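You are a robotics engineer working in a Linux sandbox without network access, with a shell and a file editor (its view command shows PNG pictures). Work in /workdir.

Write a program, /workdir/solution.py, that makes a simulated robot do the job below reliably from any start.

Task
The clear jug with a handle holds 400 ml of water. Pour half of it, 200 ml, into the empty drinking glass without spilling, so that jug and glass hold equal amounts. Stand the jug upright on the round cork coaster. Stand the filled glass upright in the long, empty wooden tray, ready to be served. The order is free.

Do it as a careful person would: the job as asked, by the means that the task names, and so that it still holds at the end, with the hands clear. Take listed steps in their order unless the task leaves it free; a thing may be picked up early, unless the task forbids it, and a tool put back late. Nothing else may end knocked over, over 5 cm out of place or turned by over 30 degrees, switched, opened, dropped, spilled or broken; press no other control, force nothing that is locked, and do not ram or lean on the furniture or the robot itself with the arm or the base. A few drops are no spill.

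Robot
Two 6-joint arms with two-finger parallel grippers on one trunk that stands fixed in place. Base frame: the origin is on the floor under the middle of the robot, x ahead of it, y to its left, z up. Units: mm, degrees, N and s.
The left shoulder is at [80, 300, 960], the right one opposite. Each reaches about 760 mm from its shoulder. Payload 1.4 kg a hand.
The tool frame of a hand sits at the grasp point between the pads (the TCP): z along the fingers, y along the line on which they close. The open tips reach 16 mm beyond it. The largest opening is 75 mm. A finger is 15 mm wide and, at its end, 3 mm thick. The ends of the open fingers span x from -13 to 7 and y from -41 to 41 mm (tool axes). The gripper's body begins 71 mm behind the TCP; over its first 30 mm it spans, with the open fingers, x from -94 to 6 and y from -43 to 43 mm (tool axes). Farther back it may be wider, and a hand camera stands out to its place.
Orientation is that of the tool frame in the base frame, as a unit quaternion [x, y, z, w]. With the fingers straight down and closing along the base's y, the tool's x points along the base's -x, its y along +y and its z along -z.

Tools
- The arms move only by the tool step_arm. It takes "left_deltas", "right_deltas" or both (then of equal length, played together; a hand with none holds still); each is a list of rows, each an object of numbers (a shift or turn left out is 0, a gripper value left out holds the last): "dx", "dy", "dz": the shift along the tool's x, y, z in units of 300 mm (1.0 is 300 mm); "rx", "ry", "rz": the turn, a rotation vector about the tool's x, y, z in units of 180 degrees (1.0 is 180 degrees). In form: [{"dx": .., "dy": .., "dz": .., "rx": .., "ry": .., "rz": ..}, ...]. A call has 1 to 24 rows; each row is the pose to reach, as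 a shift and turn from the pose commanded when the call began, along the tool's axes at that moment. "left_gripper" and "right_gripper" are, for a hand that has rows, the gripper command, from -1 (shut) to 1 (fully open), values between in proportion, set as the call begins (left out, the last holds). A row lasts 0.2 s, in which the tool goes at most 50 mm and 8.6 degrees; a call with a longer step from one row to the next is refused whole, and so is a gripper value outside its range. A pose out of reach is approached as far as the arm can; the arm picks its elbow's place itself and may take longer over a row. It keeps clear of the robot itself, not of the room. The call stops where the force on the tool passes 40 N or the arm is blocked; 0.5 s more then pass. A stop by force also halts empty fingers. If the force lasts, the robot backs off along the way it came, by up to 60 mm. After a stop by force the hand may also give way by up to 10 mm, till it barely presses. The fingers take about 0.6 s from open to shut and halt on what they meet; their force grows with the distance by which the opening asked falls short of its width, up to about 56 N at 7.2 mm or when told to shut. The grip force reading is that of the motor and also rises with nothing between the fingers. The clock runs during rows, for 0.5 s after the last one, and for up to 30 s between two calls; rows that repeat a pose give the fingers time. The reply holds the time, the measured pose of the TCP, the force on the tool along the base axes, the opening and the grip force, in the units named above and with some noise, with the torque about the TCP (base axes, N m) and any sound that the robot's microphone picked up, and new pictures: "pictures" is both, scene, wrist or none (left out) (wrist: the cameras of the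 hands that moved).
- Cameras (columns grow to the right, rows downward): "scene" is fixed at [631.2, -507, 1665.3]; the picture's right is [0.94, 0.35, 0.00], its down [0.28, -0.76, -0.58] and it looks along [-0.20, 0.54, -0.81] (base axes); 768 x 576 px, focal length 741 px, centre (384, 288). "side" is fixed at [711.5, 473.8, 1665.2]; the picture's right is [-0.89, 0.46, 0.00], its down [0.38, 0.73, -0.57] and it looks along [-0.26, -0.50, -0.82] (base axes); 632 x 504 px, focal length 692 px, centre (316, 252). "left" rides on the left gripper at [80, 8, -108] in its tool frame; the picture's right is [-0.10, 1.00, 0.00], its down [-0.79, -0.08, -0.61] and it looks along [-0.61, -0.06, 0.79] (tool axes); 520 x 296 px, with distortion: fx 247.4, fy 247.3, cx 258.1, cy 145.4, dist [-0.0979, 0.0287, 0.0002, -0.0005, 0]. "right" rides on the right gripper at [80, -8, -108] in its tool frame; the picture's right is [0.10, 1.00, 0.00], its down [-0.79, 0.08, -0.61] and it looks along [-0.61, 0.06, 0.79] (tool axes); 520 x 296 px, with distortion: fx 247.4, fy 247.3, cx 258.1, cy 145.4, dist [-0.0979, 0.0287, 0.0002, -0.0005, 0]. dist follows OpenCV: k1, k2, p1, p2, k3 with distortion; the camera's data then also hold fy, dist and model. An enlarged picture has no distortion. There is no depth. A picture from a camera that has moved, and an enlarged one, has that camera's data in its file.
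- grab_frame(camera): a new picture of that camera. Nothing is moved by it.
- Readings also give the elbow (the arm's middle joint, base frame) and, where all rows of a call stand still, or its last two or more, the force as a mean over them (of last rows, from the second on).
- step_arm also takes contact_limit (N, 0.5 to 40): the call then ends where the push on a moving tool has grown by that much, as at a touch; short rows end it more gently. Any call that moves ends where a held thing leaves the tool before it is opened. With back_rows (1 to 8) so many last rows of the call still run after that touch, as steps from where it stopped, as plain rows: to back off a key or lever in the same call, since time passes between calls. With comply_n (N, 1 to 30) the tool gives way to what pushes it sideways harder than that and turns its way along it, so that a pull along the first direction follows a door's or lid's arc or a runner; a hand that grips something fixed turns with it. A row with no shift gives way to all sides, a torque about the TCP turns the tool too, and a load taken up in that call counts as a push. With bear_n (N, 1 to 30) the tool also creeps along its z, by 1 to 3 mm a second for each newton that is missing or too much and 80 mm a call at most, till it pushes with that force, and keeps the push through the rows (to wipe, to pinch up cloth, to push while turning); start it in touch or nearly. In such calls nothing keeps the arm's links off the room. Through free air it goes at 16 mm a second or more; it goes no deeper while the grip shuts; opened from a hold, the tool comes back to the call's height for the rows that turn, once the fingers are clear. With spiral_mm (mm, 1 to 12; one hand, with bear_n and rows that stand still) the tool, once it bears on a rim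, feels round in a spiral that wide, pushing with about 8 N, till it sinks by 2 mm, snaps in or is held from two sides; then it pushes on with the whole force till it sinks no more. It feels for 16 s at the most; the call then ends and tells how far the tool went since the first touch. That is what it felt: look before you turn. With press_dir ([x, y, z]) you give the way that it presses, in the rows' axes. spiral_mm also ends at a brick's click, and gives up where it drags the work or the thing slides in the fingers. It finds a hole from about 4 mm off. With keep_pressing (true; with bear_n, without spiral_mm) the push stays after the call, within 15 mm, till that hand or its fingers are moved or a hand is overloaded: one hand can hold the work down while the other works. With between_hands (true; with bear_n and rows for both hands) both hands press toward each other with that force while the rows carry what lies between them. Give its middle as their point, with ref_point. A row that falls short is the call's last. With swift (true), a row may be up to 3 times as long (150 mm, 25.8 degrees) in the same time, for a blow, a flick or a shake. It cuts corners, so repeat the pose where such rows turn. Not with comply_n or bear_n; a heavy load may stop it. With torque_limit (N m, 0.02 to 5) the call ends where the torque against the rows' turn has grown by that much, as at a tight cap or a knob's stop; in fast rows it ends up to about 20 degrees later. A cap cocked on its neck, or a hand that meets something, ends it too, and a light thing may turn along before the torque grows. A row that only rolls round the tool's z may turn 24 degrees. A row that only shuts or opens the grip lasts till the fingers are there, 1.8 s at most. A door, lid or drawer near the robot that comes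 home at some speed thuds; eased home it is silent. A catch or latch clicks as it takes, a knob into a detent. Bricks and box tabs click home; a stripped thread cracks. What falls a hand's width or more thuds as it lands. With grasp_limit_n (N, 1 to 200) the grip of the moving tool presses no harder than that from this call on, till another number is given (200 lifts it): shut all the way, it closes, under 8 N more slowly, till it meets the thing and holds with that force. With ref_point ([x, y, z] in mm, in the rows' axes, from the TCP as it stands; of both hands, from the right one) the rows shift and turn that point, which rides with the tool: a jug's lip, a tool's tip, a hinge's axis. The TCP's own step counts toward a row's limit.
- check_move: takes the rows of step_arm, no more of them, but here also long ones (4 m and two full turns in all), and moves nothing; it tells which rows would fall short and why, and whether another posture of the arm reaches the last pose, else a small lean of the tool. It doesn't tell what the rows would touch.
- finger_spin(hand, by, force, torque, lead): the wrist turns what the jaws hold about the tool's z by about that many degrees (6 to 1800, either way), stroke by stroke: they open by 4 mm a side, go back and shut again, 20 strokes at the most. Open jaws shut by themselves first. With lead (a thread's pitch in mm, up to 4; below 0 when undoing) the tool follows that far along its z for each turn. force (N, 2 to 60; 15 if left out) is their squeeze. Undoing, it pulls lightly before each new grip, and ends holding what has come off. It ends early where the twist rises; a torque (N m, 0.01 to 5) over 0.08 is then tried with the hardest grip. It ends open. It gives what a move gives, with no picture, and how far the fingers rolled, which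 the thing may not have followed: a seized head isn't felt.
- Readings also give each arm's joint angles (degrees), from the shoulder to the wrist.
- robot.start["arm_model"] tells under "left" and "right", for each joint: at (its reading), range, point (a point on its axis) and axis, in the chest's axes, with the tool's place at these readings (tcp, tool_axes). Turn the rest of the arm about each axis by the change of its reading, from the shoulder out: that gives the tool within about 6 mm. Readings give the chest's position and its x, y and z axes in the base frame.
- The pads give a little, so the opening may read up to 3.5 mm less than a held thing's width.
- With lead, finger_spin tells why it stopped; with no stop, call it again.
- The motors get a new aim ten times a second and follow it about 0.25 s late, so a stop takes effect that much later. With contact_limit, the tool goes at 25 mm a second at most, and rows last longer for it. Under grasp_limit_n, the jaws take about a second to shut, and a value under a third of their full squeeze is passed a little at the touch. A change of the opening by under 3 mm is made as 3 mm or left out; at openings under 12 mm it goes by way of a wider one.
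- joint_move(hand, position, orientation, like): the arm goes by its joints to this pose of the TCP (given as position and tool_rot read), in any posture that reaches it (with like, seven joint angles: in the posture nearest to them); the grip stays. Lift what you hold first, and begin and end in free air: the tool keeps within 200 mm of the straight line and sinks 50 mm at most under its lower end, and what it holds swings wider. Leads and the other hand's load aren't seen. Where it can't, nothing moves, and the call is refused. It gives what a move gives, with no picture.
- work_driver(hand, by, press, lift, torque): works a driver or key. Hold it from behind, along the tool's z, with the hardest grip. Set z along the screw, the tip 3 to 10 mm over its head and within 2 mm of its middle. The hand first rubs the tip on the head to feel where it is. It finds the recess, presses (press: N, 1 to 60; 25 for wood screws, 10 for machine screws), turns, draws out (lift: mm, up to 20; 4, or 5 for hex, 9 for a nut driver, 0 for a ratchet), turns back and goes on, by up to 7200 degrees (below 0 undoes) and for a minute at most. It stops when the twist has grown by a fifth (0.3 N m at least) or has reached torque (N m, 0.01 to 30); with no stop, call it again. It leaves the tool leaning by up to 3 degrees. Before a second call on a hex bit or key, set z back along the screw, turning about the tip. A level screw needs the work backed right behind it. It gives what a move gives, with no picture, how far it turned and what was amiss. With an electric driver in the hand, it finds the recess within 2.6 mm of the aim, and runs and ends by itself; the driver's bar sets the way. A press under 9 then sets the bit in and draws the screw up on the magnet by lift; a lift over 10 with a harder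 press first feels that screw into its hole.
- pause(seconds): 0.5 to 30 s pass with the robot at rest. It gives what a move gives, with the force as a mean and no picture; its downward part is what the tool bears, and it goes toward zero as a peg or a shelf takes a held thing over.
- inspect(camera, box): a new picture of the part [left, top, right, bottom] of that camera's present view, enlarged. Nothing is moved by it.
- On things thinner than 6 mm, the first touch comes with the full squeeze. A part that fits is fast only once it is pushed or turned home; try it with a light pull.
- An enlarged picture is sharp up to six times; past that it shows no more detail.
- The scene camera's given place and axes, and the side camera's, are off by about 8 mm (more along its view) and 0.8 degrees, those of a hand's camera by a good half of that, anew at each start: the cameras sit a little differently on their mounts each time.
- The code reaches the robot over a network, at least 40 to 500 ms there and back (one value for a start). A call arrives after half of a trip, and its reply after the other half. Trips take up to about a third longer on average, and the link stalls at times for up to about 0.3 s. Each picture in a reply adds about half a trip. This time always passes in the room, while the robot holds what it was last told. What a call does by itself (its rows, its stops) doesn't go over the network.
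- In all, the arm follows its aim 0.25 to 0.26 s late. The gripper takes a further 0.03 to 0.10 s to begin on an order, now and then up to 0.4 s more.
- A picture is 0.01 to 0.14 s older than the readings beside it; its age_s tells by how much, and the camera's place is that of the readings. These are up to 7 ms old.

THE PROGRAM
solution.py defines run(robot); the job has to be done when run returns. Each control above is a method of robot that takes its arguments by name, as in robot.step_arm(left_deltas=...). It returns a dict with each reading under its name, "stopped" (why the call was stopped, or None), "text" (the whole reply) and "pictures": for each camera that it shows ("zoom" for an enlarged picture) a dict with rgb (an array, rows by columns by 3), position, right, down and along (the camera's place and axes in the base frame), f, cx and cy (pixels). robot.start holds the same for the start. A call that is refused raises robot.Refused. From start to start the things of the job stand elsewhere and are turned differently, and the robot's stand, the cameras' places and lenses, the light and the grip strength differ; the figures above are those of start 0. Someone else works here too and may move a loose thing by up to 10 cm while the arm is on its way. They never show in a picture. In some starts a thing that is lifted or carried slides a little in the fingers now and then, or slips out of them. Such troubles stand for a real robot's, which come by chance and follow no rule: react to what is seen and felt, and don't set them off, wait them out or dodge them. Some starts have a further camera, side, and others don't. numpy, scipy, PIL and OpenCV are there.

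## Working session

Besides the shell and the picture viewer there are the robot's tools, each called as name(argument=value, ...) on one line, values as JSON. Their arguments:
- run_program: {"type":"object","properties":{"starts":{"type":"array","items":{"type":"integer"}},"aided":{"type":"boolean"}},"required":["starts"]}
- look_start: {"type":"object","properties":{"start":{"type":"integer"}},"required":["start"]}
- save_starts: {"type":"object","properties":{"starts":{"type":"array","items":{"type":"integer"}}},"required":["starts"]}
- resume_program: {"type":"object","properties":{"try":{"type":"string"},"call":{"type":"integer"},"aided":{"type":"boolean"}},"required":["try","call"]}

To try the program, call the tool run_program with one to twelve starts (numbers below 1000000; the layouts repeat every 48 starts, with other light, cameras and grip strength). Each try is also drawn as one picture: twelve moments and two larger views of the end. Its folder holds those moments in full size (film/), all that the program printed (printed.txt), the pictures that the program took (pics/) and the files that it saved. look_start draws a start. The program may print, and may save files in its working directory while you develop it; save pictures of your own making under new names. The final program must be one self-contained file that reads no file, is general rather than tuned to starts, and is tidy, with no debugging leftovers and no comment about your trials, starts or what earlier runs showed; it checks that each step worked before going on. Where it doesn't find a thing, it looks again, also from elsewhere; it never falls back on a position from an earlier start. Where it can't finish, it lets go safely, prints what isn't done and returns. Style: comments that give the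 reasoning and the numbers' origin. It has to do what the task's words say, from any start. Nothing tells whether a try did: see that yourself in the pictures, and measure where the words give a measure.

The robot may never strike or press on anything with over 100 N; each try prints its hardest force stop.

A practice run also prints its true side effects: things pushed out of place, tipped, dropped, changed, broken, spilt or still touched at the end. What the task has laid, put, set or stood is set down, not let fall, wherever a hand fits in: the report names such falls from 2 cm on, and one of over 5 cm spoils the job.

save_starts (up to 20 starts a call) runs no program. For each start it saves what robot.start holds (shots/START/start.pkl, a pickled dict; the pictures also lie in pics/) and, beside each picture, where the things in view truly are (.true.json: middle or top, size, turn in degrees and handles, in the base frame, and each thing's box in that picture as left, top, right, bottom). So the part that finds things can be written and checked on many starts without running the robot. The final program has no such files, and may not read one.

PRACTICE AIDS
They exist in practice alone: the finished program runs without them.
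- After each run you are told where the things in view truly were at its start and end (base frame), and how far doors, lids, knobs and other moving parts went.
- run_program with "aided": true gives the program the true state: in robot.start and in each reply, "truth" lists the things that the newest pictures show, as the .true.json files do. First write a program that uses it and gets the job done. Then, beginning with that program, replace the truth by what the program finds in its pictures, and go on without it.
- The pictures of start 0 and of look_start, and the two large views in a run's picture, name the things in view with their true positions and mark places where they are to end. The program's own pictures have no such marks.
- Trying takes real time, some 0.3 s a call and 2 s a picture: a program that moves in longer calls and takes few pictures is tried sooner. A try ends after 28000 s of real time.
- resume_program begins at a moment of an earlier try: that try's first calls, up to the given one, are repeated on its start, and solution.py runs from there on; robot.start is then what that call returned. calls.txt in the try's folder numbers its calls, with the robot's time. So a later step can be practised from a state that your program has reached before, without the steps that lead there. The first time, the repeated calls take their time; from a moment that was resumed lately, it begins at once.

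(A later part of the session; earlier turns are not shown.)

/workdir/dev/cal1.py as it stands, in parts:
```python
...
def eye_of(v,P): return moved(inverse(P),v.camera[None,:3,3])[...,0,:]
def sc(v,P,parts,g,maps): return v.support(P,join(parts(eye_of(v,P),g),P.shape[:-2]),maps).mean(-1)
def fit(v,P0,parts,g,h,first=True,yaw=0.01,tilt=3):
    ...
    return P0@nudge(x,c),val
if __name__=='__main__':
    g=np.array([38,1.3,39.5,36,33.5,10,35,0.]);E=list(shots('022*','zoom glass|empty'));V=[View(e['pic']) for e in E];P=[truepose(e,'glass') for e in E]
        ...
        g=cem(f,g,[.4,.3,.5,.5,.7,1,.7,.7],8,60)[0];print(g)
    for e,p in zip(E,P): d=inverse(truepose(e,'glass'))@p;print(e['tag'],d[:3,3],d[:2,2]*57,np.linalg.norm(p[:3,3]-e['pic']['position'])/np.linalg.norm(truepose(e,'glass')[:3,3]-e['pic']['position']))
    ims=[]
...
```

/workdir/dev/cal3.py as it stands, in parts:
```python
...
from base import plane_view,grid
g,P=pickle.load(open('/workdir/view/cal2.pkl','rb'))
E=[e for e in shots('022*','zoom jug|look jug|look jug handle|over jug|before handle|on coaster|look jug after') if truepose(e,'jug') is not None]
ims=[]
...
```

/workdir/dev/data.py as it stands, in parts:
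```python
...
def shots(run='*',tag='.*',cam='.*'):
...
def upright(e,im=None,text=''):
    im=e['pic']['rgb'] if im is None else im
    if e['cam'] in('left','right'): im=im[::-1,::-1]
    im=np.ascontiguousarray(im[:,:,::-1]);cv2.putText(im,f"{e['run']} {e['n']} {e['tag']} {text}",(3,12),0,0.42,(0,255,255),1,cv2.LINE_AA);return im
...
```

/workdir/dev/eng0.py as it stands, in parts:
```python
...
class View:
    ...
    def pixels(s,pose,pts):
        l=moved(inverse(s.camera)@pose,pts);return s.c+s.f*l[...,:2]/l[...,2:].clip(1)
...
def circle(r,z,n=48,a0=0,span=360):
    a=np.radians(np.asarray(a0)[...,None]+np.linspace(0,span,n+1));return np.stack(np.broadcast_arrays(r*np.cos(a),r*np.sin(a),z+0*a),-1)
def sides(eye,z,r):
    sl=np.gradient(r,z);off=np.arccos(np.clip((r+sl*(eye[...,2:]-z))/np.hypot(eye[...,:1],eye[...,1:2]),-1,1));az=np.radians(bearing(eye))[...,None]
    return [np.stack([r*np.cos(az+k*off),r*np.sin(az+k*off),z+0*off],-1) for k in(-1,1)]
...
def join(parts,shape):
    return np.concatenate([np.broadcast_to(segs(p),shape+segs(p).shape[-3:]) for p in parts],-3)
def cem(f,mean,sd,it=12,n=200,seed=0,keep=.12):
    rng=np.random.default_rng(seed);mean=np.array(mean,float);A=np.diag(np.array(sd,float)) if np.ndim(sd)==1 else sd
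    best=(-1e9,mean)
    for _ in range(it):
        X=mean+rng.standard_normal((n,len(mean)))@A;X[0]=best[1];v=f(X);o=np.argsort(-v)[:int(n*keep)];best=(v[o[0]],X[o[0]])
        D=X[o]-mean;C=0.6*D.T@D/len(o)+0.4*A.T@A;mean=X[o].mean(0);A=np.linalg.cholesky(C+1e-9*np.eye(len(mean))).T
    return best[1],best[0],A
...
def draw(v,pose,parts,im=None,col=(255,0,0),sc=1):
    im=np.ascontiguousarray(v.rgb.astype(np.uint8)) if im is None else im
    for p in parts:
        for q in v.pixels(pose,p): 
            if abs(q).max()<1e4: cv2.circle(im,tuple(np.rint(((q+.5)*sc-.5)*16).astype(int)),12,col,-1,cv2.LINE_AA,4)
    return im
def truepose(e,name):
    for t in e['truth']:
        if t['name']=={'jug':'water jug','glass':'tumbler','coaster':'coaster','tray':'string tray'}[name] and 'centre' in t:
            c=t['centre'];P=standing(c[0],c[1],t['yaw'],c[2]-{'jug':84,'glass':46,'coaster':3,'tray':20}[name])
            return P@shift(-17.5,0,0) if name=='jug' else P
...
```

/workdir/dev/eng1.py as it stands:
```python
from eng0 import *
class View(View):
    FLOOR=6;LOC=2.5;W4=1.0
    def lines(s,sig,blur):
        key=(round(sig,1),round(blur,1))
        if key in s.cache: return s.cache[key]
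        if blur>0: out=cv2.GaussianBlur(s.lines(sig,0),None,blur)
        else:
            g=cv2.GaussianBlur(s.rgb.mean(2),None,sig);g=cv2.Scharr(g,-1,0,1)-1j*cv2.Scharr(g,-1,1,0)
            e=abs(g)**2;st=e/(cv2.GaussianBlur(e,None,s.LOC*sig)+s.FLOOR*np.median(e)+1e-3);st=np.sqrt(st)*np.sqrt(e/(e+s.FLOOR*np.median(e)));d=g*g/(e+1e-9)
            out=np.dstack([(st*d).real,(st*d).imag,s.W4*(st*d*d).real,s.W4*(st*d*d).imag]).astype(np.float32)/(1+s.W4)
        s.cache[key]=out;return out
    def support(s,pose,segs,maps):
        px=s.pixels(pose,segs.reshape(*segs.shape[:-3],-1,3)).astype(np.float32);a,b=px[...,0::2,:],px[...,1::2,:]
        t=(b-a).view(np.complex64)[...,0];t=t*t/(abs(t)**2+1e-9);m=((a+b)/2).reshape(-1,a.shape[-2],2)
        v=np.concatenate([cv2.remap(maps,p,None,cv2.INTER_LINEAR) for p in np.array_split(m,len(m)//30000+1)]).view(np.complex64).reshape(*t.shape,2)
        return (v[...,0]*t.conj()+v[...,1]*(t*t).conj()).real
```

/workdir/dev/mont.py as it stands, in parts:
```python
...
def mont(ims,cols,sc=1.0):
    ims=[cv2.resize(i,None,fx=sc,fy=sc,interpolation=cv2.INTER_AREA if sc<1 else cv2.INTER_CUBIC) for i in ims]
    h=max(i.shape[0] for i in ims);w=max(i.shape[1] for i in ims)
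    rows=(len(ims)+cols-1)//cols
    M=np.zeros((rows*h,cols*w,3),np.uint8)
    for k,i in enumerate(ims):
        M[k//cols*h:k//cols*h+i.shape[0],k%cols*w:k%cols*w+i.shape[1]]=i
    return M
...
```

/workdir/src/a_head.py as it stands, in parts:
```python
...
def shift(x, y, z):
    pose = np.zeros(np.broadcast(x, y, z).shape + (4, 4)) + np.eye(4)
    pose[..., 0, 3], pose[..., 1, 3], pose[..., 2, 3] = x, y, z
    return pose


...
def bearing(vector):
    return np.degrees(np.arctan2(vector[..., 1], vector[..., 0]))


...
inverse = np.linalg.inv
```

View /workdir/view/m1.png

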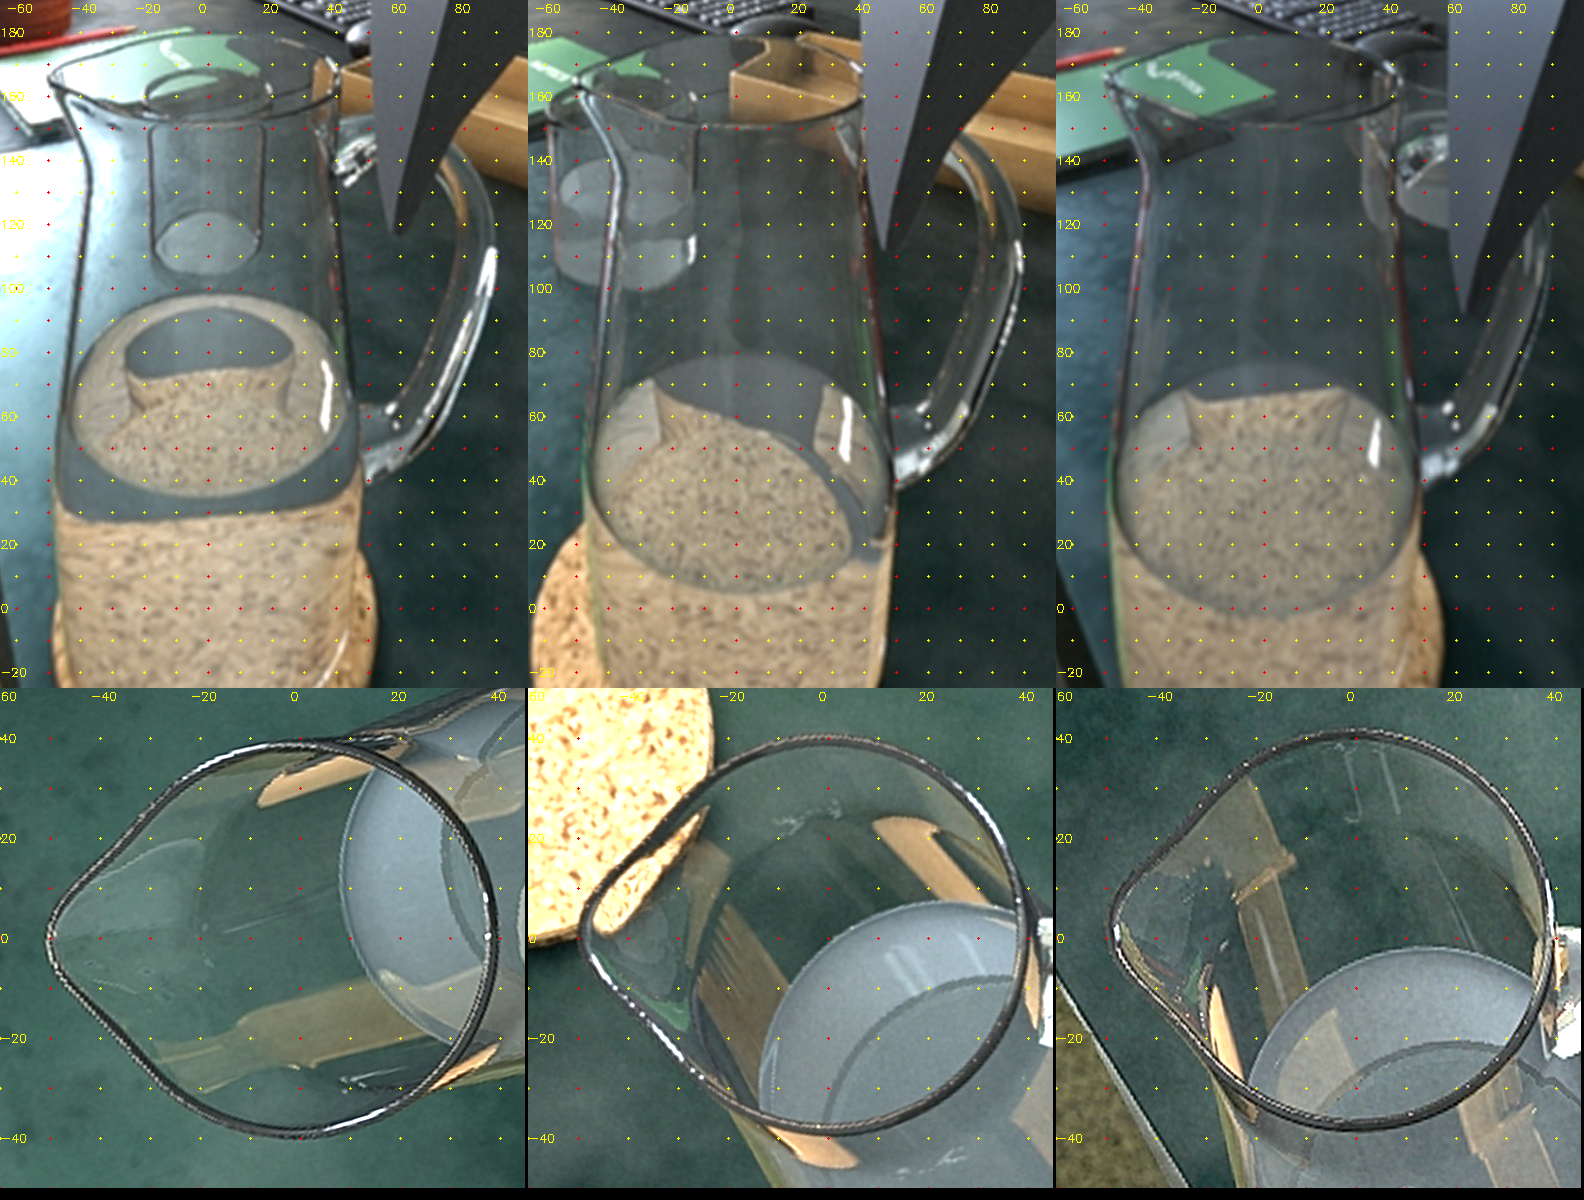

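```bash
cd /workdir/dev; cat > cal2.py <<'E'
from cal1 import *
from scipy.interpolate import CubicSpline
ZK=np.array([4,20,40,65,90,115,140,163.])
def jug_parts(eye,g,foot=True):
    prof=g[:8];rr,t,top,sa,sw,sz,br,bz,hr,hw=g[8:18];H=g[18:].reshape(-1,2);az=bearing(eye)
    z=np.linspace(5,162,36);a=np.radians(np.linspace(0,360,91))
    def spout(p):
        r=np.hypot(p[...,0],p[...,1]);k=1+sa/r*np.exp(-((abs(bearing(p))-180)/sw)**2)*((p[...,2]-sz)/(top-sz)).clip(0);return p*np.stack([k,k,0*k+1],-1)
    rim=spout(np.c_[rr*np.cos(a),rr*np.sin(a),top+0*a]);h=CubicSpline(np.arange(len(H)),H)(np.linspace(0,len(H)-1,29));h=np.c_[h[:,0],0*h[:,0],h[:,1]]
    S=np.array([hr,hw,hr]);n=np.cross(np.gradient(h,axis=0),h-eye[...,None,:])*S;n=n/np.linalg.norm(n,axis=-1,keepdims=True)*S
    return [rim,*map(spout,sides(eye,z,CubicSpline(ZK,prof)(z))),h+n,h-n,circle(br,bz,18,az-60,120)]
G0=np.array([44,46.3,47.4,46.3,43.3,40,37.8,39.8, 39,0,167,11,23,135,43,0,6,7.5, 45,143,62,147,76,138,83,120,81,100,74,78,65,58,52,47.])
if __name__=='__main__':
    g=G0.copy();E=[e for e in shots('022*','zoom jug|look jug|look jug handle|over jug|before handle plain|on coaster|look jug after') if truepose(e,'jug') is not None];V=[View(e['pic']) for e in E];P=[truepose(e,'jug') for e in E]
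    for it in range(5):
        R=[fit(v,p,jug_parts,g,166,it in(0,2),3) for v,p in zip(V,P)];P=[r[0] for r in R];print(np.array([r[1] for r in R]))
        bl=[1.2,1,.7,.5,.5][it]
        f=lambda G:np.array([np.mean([sc(v,p,jug_parts,q,v.lines(1,bl)) for v,p in zip(V,P)]) for q in G])
        for idx,sd in((np.arange(4),.5),(np.arange(4,8),.5),(np.arange(11,18),[.6,1.5,2,.7,.7,.4,.4]),(np.arange(18,26),1.2),(np.arange(26,34),1.2)):
            def ff(X):
                G=np.tile(g,(len(X),1));G[:,idx]=X;return f(G)
            g[idx]=cem(ff,g[idx],np.ones(len(idx))*sd,5,30,keep=.2,seed=it)[0]
    print(repr(g))
    for e,p in zip(E,P): d=inverse(truepose(e,'jug'))@p;print(e['tag'],d[:3,3],d[:2,2]*57,bearing(d[:3,0]).round(1),(np.linalg.norm(p[:3,3]-e['pic']['position'])/np.linalg.norm(truepose(e,'jug')[:3,3]-e['pic']['position'])).round(3))
    pickle.dump((g,P),open('/workdir/view/cal2.pkl','wb'));ims=[]
    for e,v,p in [x for x in zip(E,V,P) if x[0]['cam']=='right' and x[0]['tag']!='look jug'][:16]:
        im=draw(v,p,jug_parts(eye_of(v,p),g));ims.append(upright(e,im[:,90:480]))
    cv2.imwrite('/workdir/view/m1.png',mont(ims,4,1))
E
time python3 cal2.py
```

```text
[0.65 0.87 0.52 0.67 0.72 0.41 0.57 0.68 0.59 0.67 0.52 0.58 0.6  0.46 0.68 0.55 0.63 0.87 0.49 0.53 0.53 0.45 0.61 0.5  0.62 0.66 0.44 0.66 0.67 0.49 0.57 0.77]
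[0.71 0.9  0.57 0.73 0.75 0.45 0.65 0.72 0.66 0.7  0.55 0.64 0.59 0.5  0.72 0.57 0.7  0.89 0.5  0.57 0.55 0.46 0.69 0.51 0.7  0.68 0.48 0.74 0.71 0.53 0.59 0.85]
[0.67 0.91 0.56 0.7  0.74 0.44 0.62 0.71 0.64 0.7  0.53 0.61 0.59 0.48 0.65 0.6  0.65 0.92 0.5  0.54 0.56 0.46 0.64 0.52 0.65 0.67 0.48 0.7  0.68 0.52 0.59 0.87]
[0.73 0.93 0.59 0.74 0.75 0.46 0.68 0.73 0.67 0.71 0.57 0.66 0.62 0.51 0.71 0.62 0.68 0.94 0.53 0.58 0.56 0.49 0.71 0.53 0.69 0.69 0.5  0.76 0.69 0.56 0.63 0.89]
[0.72 0.92 0.59 0.75 0.75 0.45 0.69 0.72 0.69 0.7  0.57 0.65 0.62 0.52 0.71 0.63 0.69 0.95 0.53 0.58 0.56 0.49 0.71 0.52 0.72 0.7  0.5  0.78 0.68 0.57 0.65 0.91]
array([ 44.7 ,  45.28,  46.9 ,  46.25,  42.95,  40.05,  38.09,  40.31,  39.  ,   0.  , 167.  ,  10.51,  20.36, 136.39,  43.59,   1.39,   5.91,   7.62,  54.27, 147.79,
        68.88, 142.02,  76.39, 134.89,  82.22, 120.03,  81.12,  97.8 ,  74.61,  79.54,  67.03,  60.76,  53.4 ,  49.84])
zoom jug [-13.29 -24.    -2.38] [0.85 1.46] 0.3 1.012
look jug [-8.59  3.02  0.76] [ 0.86 -2.01] -1.7 0.984
over jug [-7.67  7.79  1.53] [ 0.41 -1.69] -0.3 0.986
on coaster [-21.95 -12.72   7.14] [1.36 0.3 ] -0.0 1.006
look jug handle [-9.6  -4.39  6.41] [ 2.83 -1.21] -3.3 0.978
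before handle plain [-10.07  -4.9    3.54] [ 3.24 -1.72] -1.1 0.996
on coaster [-16.29 -13.58  13.87] [1.09 0.65] 0.2 0.998
look jug after [-11.57  -1.28   4.12] [ 1.86 -1.39] -5.5 0.986
zoom jug [-8.01 -4.62 -1.79] [ 0.07 -0.28] -1.3 1.002
look jug [  3.85  -1.55 -11.12] [ 0.99 -1.37] -2.6 1.031
over jug [ 6.35  0.39 -7.6 ] [-1.51  0.27] -3.5 1.031
on coaster [ 2.05 -6.9   1.61] [ 0.51 -0.51] -0.6 0.998
look jug handle [-3.8   1.32 -9.43] [1.69 1.28] -3.9 1.023
before handle plain [-3.83 13.12 -0.04] [ 3.03 -0.05] 2.7 1.062
on coaster [ 5.23 -6.11  8.36] [ 0.95 -0.35] 0.0 0.991
look jug after [ -4.41  -1.12 -11.32] [1.89 2.66] -0.5 1.021
zoom jug [-26.85  14.52   9.93] [ 0.07 -0.06] 1.4 0.977
look jug [-6.07 -6.46  3.06] [1.99 1.67] -0.8 1.002
over jug [-7.6  -5.22  2.57] [2.   1.63] 0.4 1.0
on coaster [ 30.98 -14.19   9.54] [-0.38 -0.23] 1.5 0.975
look jug handle [ 2.61 -1.05 -0.05] [-0.94  1.13] -2.8 0.998
before handle plain [0.43 4.4  3.39] [-2.22  0.5 ] 4.3 1.013
on coaster [ 26.75 -16.33   7.2 ] [-0.52 -0.18] 0.3 0.978
look jug after [0.08 0.77 1.15] [0.24 0.41] 3.8 0.999
zoom jug [10.15 15.64 -4.21] [-0.   -1.63] 0.1 1.009
look jug [  4.91 -14.75  12.29] [-2.19  3.13] -1.3 0.993
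over jug [ 25.79 -14.29  10.04] [-4.6   3.47] 1.3 1.029
on coaster [-12.94  12.92   2.42] [ 1.28 -0.91] 0.4 1.005
look jug handle [-1.35 18.41 11.95] [-0.96 -3.47] -2.5 1.014
before handle plain [-8.67  5.57 15.54] [-1.52 -3.09] 3.5 1.02
on coaster [-19.28  -0.88   2.54] [1.16 0.34] 0.2 1.005
look jug after [-30.62   4.52   5.28] [ 4.47 -2.73] 0.1 0.98
real	2m10.496s
user	2m7.394s
sys	0m1.831s
```

View /workdir/view/m1.png

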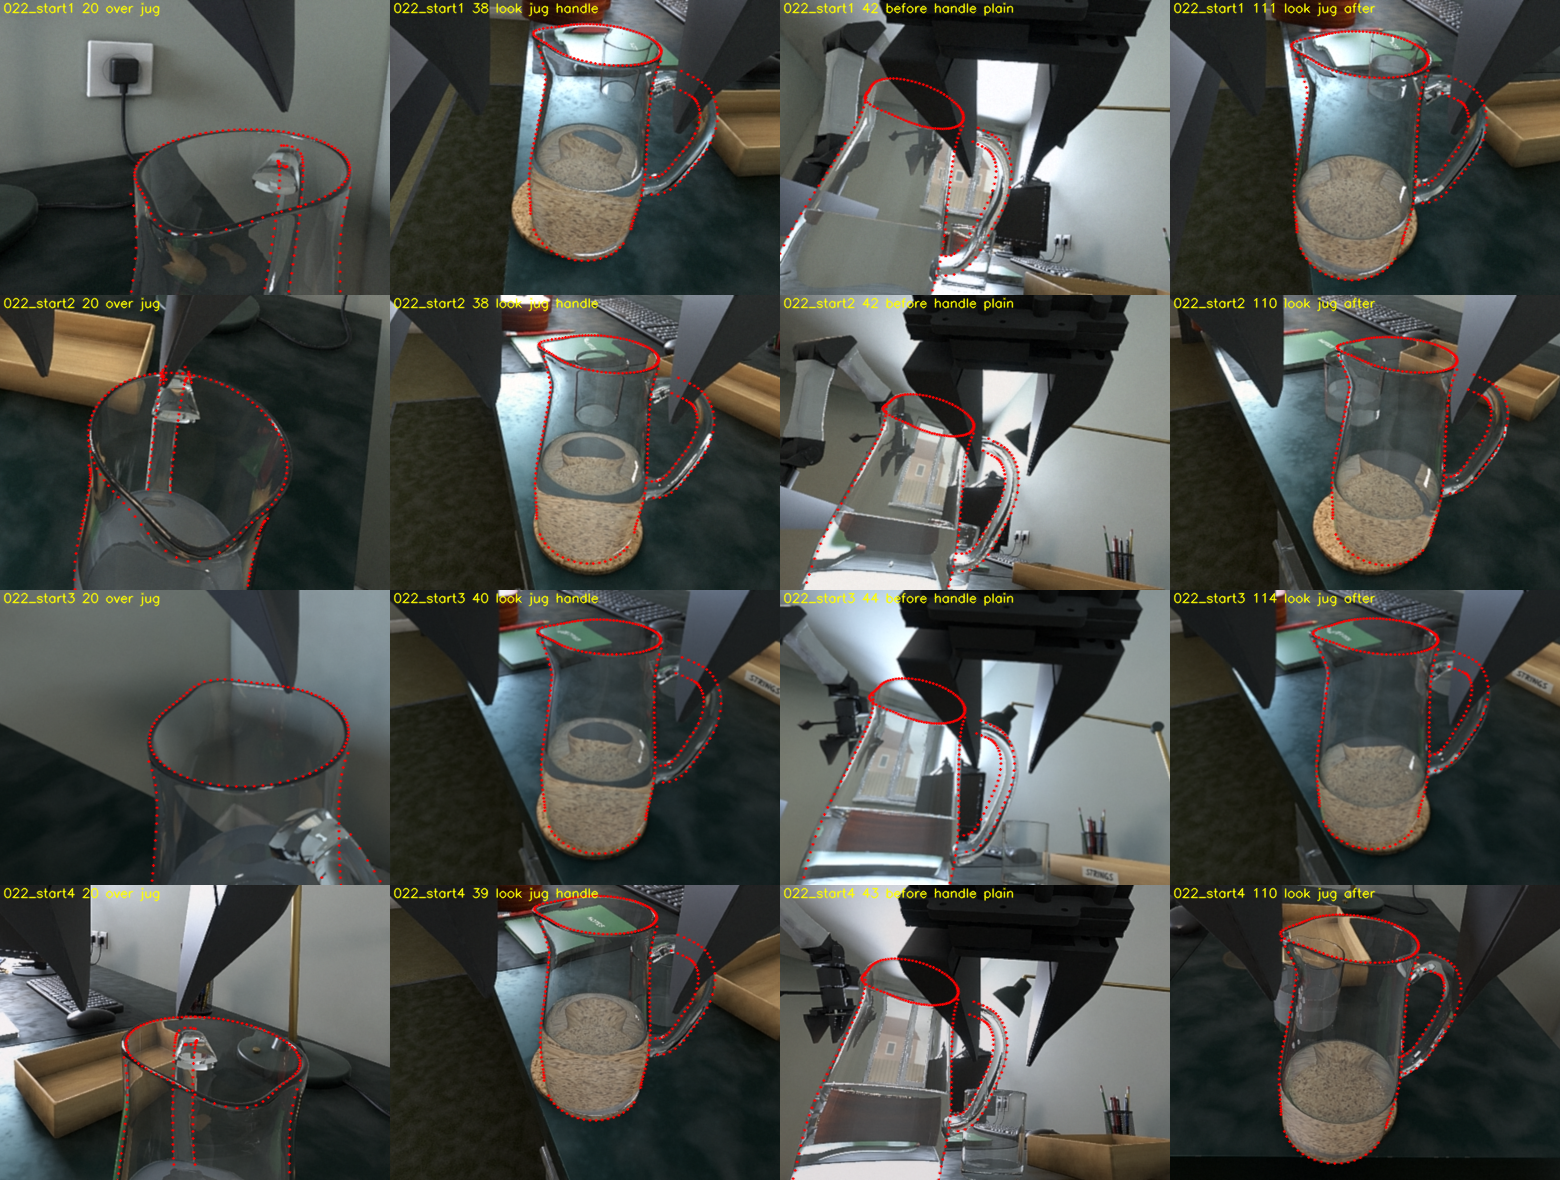

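```bash
cd /workdir/dev; python3 - <<'E'
from eng1 import *
ims=[]
for r in('022*1','022*2','022*3','022*4'):
    for e in shots(r,'before handle plain|watch plain'):
        p=e['pic'];v=View(p);im=cv2.resize(p['rgb'],None,fx=2,fy=2,interpolation=cv2.INTER_CUBIC);o=e['opening'][e['cam']=='right']/2
        pts=np.array([[x,s*(o+d),16] for s in(-1,1) for x in(-3,) for d in(0,3)]+[[0,0,0]]);im=draw(v,e[e['cam']],[pts],im,sc=2);print(e['cam'],p['f'],p['cx'],p['cy'],e['opening'],(inverse(e[e['cam']])@v.camera)[:3,3])
        ims.append(upright(e,(255*(im/255)**.6).astype(np.uint8))[0:400,200:850])
cv2.imwrite('/workdir/view/m1.png',mont(ims,2,1))
E
```

```text
right 225.8 257.5 145.1 (75.0, 31.5) [  79.53   -8.53 -107.96]
left 225.8 257.5 145.1 (75.0, 13.0) [  79.92    7.65 -108.82]
right 225.8 257.5 145.1 (75.1, 32.1) [  79.13   -8.02 -107.48]
left 225.8 257.5 145.1 (75.1, 14.6) [  79.64    7.62 -108.29]
right 225.8 257.5 145.1 (75.1, 32.0) [  79.4    -6.74 -108.08]
left 225.8 257.5 145.1 (75.1, 15.5) [  78.99    7.61 -108.19]
right 225.8 257.5 145.1 (75.0, 32.5) [  79.72   -7.67 -108.7 ]
left 225.8 257.5 145.1 (75.0, 13.7) [  79.48    8.36 -108.01]
```

View /workdir/view/m1.png

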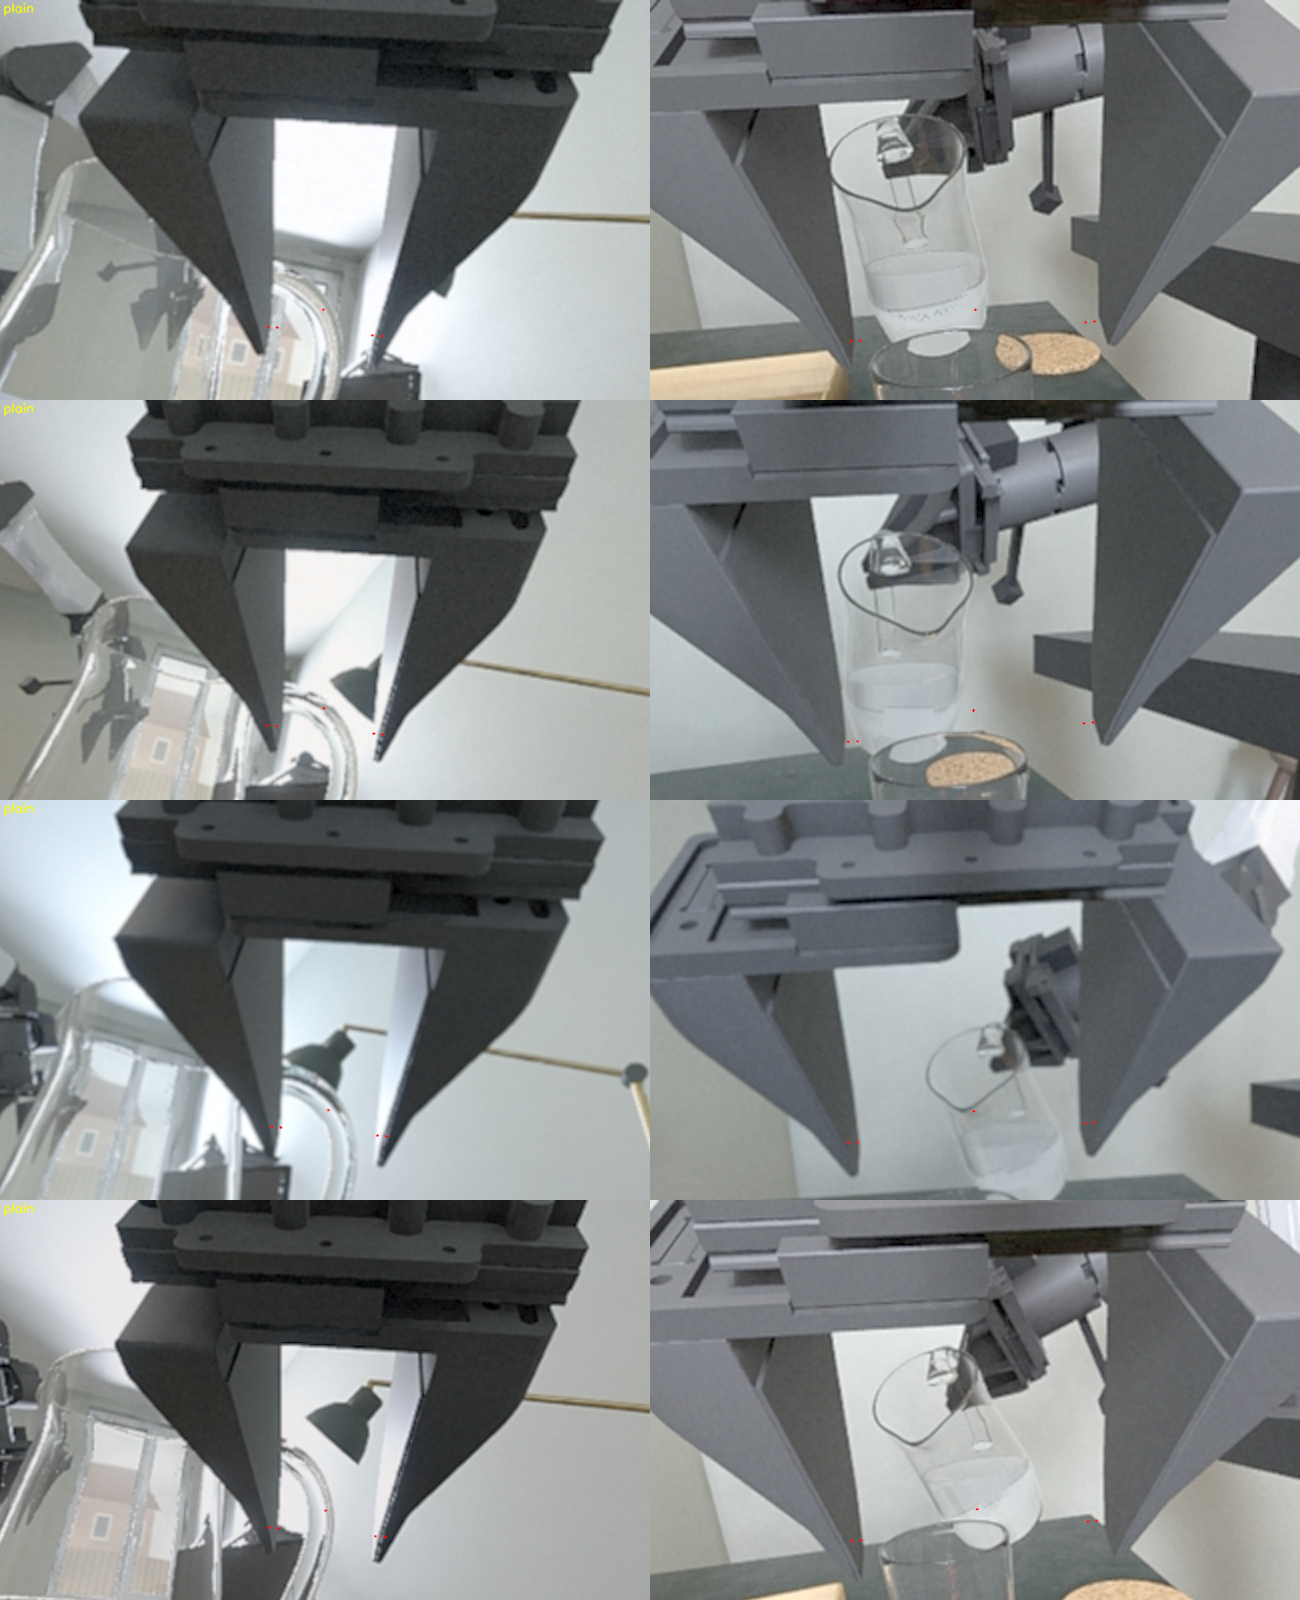

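```bash
cd /workdir/dev; python3 - <<'E'
from eng1 import *
ims=[]
for e in list(shots('022*3','look coaster plain|before handle plain|held back|held glass','right')):
    p=e['pic'];im=cv2.resize((255*(p['rgb']/255)**.55).astype(np.uint8),None,fx=2,fy=2,interpolation=cv2.INTER_CUBIC)[:,:,::-1].copy();print(e['tag'],e['opening'])
    for x in range(0,520,20):
        for y in range(0,296,20):
            cv2.circle(im,(2*x,2*y),1,(0,0,255) if x%100==0 or y%100==0 else (0,255,255),-1)
    ims.append(im[180:,160:920])
cv2.imwrite('/workdir/view/m1.png',mont(ims,2,1))
E
```

```text
look coaster plain (75.1, 75.1)
before handle plain (75.1, 32.0)
held back (75.1, 15.3)
held glass (75.1, 8.8)
```

View /workdir/view/m1.png

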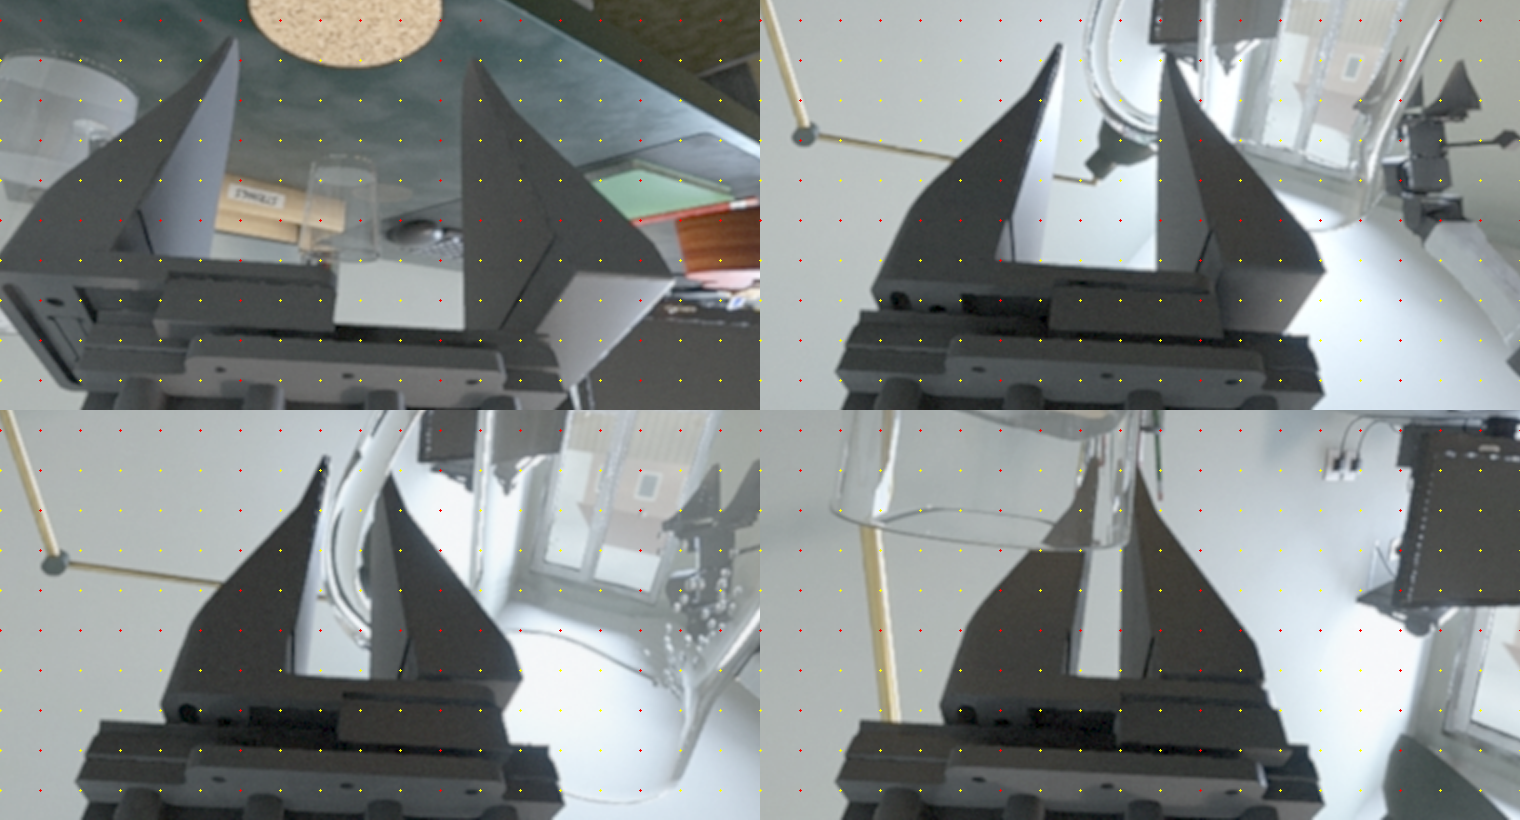

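```bash
cd /workdir/dev; cat > cal4.py <<'E'
from eng1 import *
from scipy.optimize import least_squares
def undist(p):
    K=np.array([[p['f'],0,p['cx']-.5],[0,p['fy'],p['cy']-.5],[0,0,1]]);q=dict(p);q['rgb']=cv2.undistort(p['rgb'],K,np.array(p['dist']));return q
e=next(shots('022*3','before handle plain'));v=View(e['pic']);H=e['right']
obs={'tip':[(-1,75.1,233,38),(1,75.1,472,59),(-1,32,298,44),(1,32,408,54),(-1,15.3,326,47)],'kink':[(-1,75.1,190,100),(1,75.1,505,108),(-1,32,272,92),(1,32,440,110),(-1,15.3,300,100)],
'bend':[(-1,75.1,50,190),(1,75.1,652,240),(-1,32,160,195),(1,32,548,225),(-1,15.3,200,200),(1,15.3,508,232)],'knuckle':[(-1,75.1,0,262),(1,75.1,673,277),(1,32,566,270),(1,15.3,522,268)],
'f1':[(-1,75.1,238,75),(1,75.1,462,95),(-1,32,302,70),(1,32,399,95)],'f2':[(-1,75.1,210,255),(1,75.1,464,280),(-1,32,285,262),(1,32,397,275)]}
G=[]
for k in('f2','f1','tip','kink','bend','knuckle'):
    o=np.array(obs[k]);f=lambda x:(v.pixels(H,np.c_[x[0]+0*o[:,0],o[:,0]*(o[:,1]/2+x[1]),x[2]+0*o[:,0]])-(o[:,2:]+[160,180])/2).ravel()
    r=least_squares(f,[0,0,0]);print(k,r.x,abs(r.fun).max());G.append(r.x)
G=np.array(G)
def wires(G,o):
    t=np.linspace(0,len(G)-1,41);L=np.stack([np.interp(t,np.arange(len(G)),c) for c in G.T],-1)+[0,o/2,0];return [L,L*[1,-1,1]]
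D=[]
for s in range(36):
    d=pickle.load(open(f'/workdir/shots/{s}/start.pkl','rb'))
    for c in('left','right'):
        P=shift(*d[c+'_position']);P[:3,:3]=Rotation.from_quat(d[c+'_tool_rot']).as_matrix();D.append((View(undist(d['pictures'][c])),P,d[c+'_opening'],(s,c)))
for e in shots('022*','.*plain|held.*','left|right'): D.append((View(e['pic']),e[e['cam']],e['opening'][e['cam']=='right'],(e['run'],e['cam'],e['tag'])))
for it in range(3):
    X=[]
    for v,P,o,k in D:
        S=join(wires(G,o),());f=lambda x,b:v.support(P@shift(*x.T),S,v.lines(1,b)).mean(-1)
        x,_,A=cem(lambda x:f(x,2),[0,0,0],[4,4,4],5,100);x,val,A=cem(lambda x:f(x,0),x,A*2,6,80);X.append([*x,val])
    X=np.array(X);m=np.median(X[:72,:3],0);print('mean',m,'sd',X[:72,:3].std(0),'score',np.percentile(X[:,3],[0,10,50]),np.median(X[0:72:2],0),np.median(X[1:72:2],0))
    G[:,[0,2]]+=m[[0,2]];X[:,[0,2]]-=m[[0,2]]
    f=lambda Q:np.array([np.mean([v.support(P@shift(*x[:3]),join(wires(q.reshape(-1,3),o),()),v.lines(1,.7)).mean() for (v,P,o,k),x in list(zip(D,X))[60:]]) for q in Q])
    G=cem(f,G.ravel(),[.7]*18,6,40,keep=.2)[0].reshape(-1,3);print(G)
for (v,P,o,k),x in list(zip(D,X)):
    if k[0] in(1,2,3,4) or isinstance(k[0],str) and k[0][-1] in '13': print(k,x)
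E
time python3 cal4.py
```

```text
f2 [-37.03  -0.11 -32.56] 2.6475523835456727
f1 [-4.92 -0.04 15.16] 4.848599146944252
tip [ 6.39  1.28 18.47] 1.2276980856232171
kink [ 3.72  7.05 -6.88] 4.986664635850133
bend [ 10.31  21.61 -51.27] 6.553791998073933
knuckle [  5.87  24.79 -59.52] 8.97330001665631
mean [0.18 0.11 1.24] sd [4.34 2.61 5.32] score [0.41 0.5  0.63] [0.39 0.38 0.26 0.59] [-0.59 -0.4   2.93  0.58]
[[-38.11   0.22 -31.03]
 [ -5.09  -0.35  15.67]
 [  7.28   0.83  19.29]
 [  4.96   7.35  -5.67]
 [ 10.11  21.66 -50.94]
 [  6.34  24.52 -58.65]]
mean [-0.02 -0.06 -0.67] sd [4.31 2.62 5.06] score [0.46 0.58 0.71] [ 0.24  0.22 -1.64  0.67] [-0.24 -0.46  0.61  0.65]
[[-38.56   0.53 -30.81]
 [ -5.69  -0.3   14.04]
 [  7.21   0.92  19.22]
 [  5.9    7.43  -7.49]
 [  9.81  21.88 -52.14]
 [  7.18  23.92 -59.64]]
mean [-0.38 -0.08 -0.33] sd [4.28 2.62 5.12] score [0.5  0.62 0.76] [-0.1   0.17 -1.6   0.71] [-0.68 -0.32  1.52  0.69]
[[-39.11   0.75 -29.9 ]
 [ -6.5   -0.37  13.44]
 [  7.15   1.19  19.55]
 [  5.7    7.46  -8.45]
 [  8.56  22.46 -52.22]
 [  7.7   23.47 -59.51]]
(1, 'left') [  6.73  -0.35 -10.93   0.68]
(1, 'right') [ 4.22  1.31 -2.68  0.67]
(2, 'left') [  5.87   1.62 -10.65   0.63]
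(2, 'right') [-4.24 -0.09  8.46  0.65]
(3, 'left') [0.27 0.3  6.9  0.75]
(3, 'right') [ 1.85 -0.2   2.68  0.51]
(4, 'left') [ 7.77 -3.5  -6.49  0.82]
(4, 'right') [-1.86 -0.18  6.7   0.64]
('022_start1', 'right', 'look coaster plain') [ 4.96  1.09 -4.7   0.93]
('022_start1', 'right', 'look jug plain') [ 4.41  2.04 -3.9   0.84]
('022_start1', 'right', 'look jug handle plain') [ 5.25  0.7  -5.01  0.76]
('022_start1', 'right', 'before handle plain') [ 5.96  0.45 -7.41  1.04]
('022_start1', 'right', 'held lifted') [  7.28   0.68 -10.23   0.94]
('022_start1', 'left', 'watch plain') [  6.65  -0.96 -10.24   1.02]
('022_start1', 'right', 'held back') [ 7.26  0.04 -9.68  1.01]
('022_start1', 'right', 'look jug after plain') [ 5.31  0.85 -5.57  0.67]
('022_start1', 'left', 'look tray plain') [ 6.08 -0.57 -8.62  0.85]
('022_start1', 'left', 'look glass plain') [ 5.61 -0.02 -8.22  0.76]
('022_start1', 'left', 'held glass') [  9.43  -0.02 -15.24   1.02]
('022_start1', 'left', 'look glass served plain') [ 6.23 -0.31 -9.25  1.01]
('022_start3', 'right', 'look coaster plain') [0.79 0.41 2.96 0.86]
('022_start3', 'right', 'look jug plain') [ 1.4  -0.82  2.28  0.99]
('022_start3', 'right', 'look jug handle plain') [ 0.7  -0.    2.23  0.88]
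('022_start3', 'right', 'before handle plain') [1.25 0.04 0.4  1.16]
('022_start3', 'right', 'held lifted') [ 2.61 -0.47  0.05  0.91]
('022_start3', 'left', 'watch plain') [-0.38  0.21  6.09  1.18]
('022_start3', 'right', 'held back') [ 2.96 -0.78 -1.12  0.92]
('022_start3', 'right', 'look jug after plain') [0.68 0.01 2.11 0.86]
('022_start3', 'right', 'look tray plain') [ 0.9  -0.02  2.    1.16]
('022_start3', 'right', 'look glass plain') [0.85 0.05 1.75 0.79]
('022_start3', 'right', 'held glass') [ 3.28 -0.54 -0.57  0.94]
('022_start3', 'right', 'look glass served plain') [ 1.01 -0.13  2.42  1.03]
real	0m11.660s
user	0m10.478s
sys	0m1.194s
```

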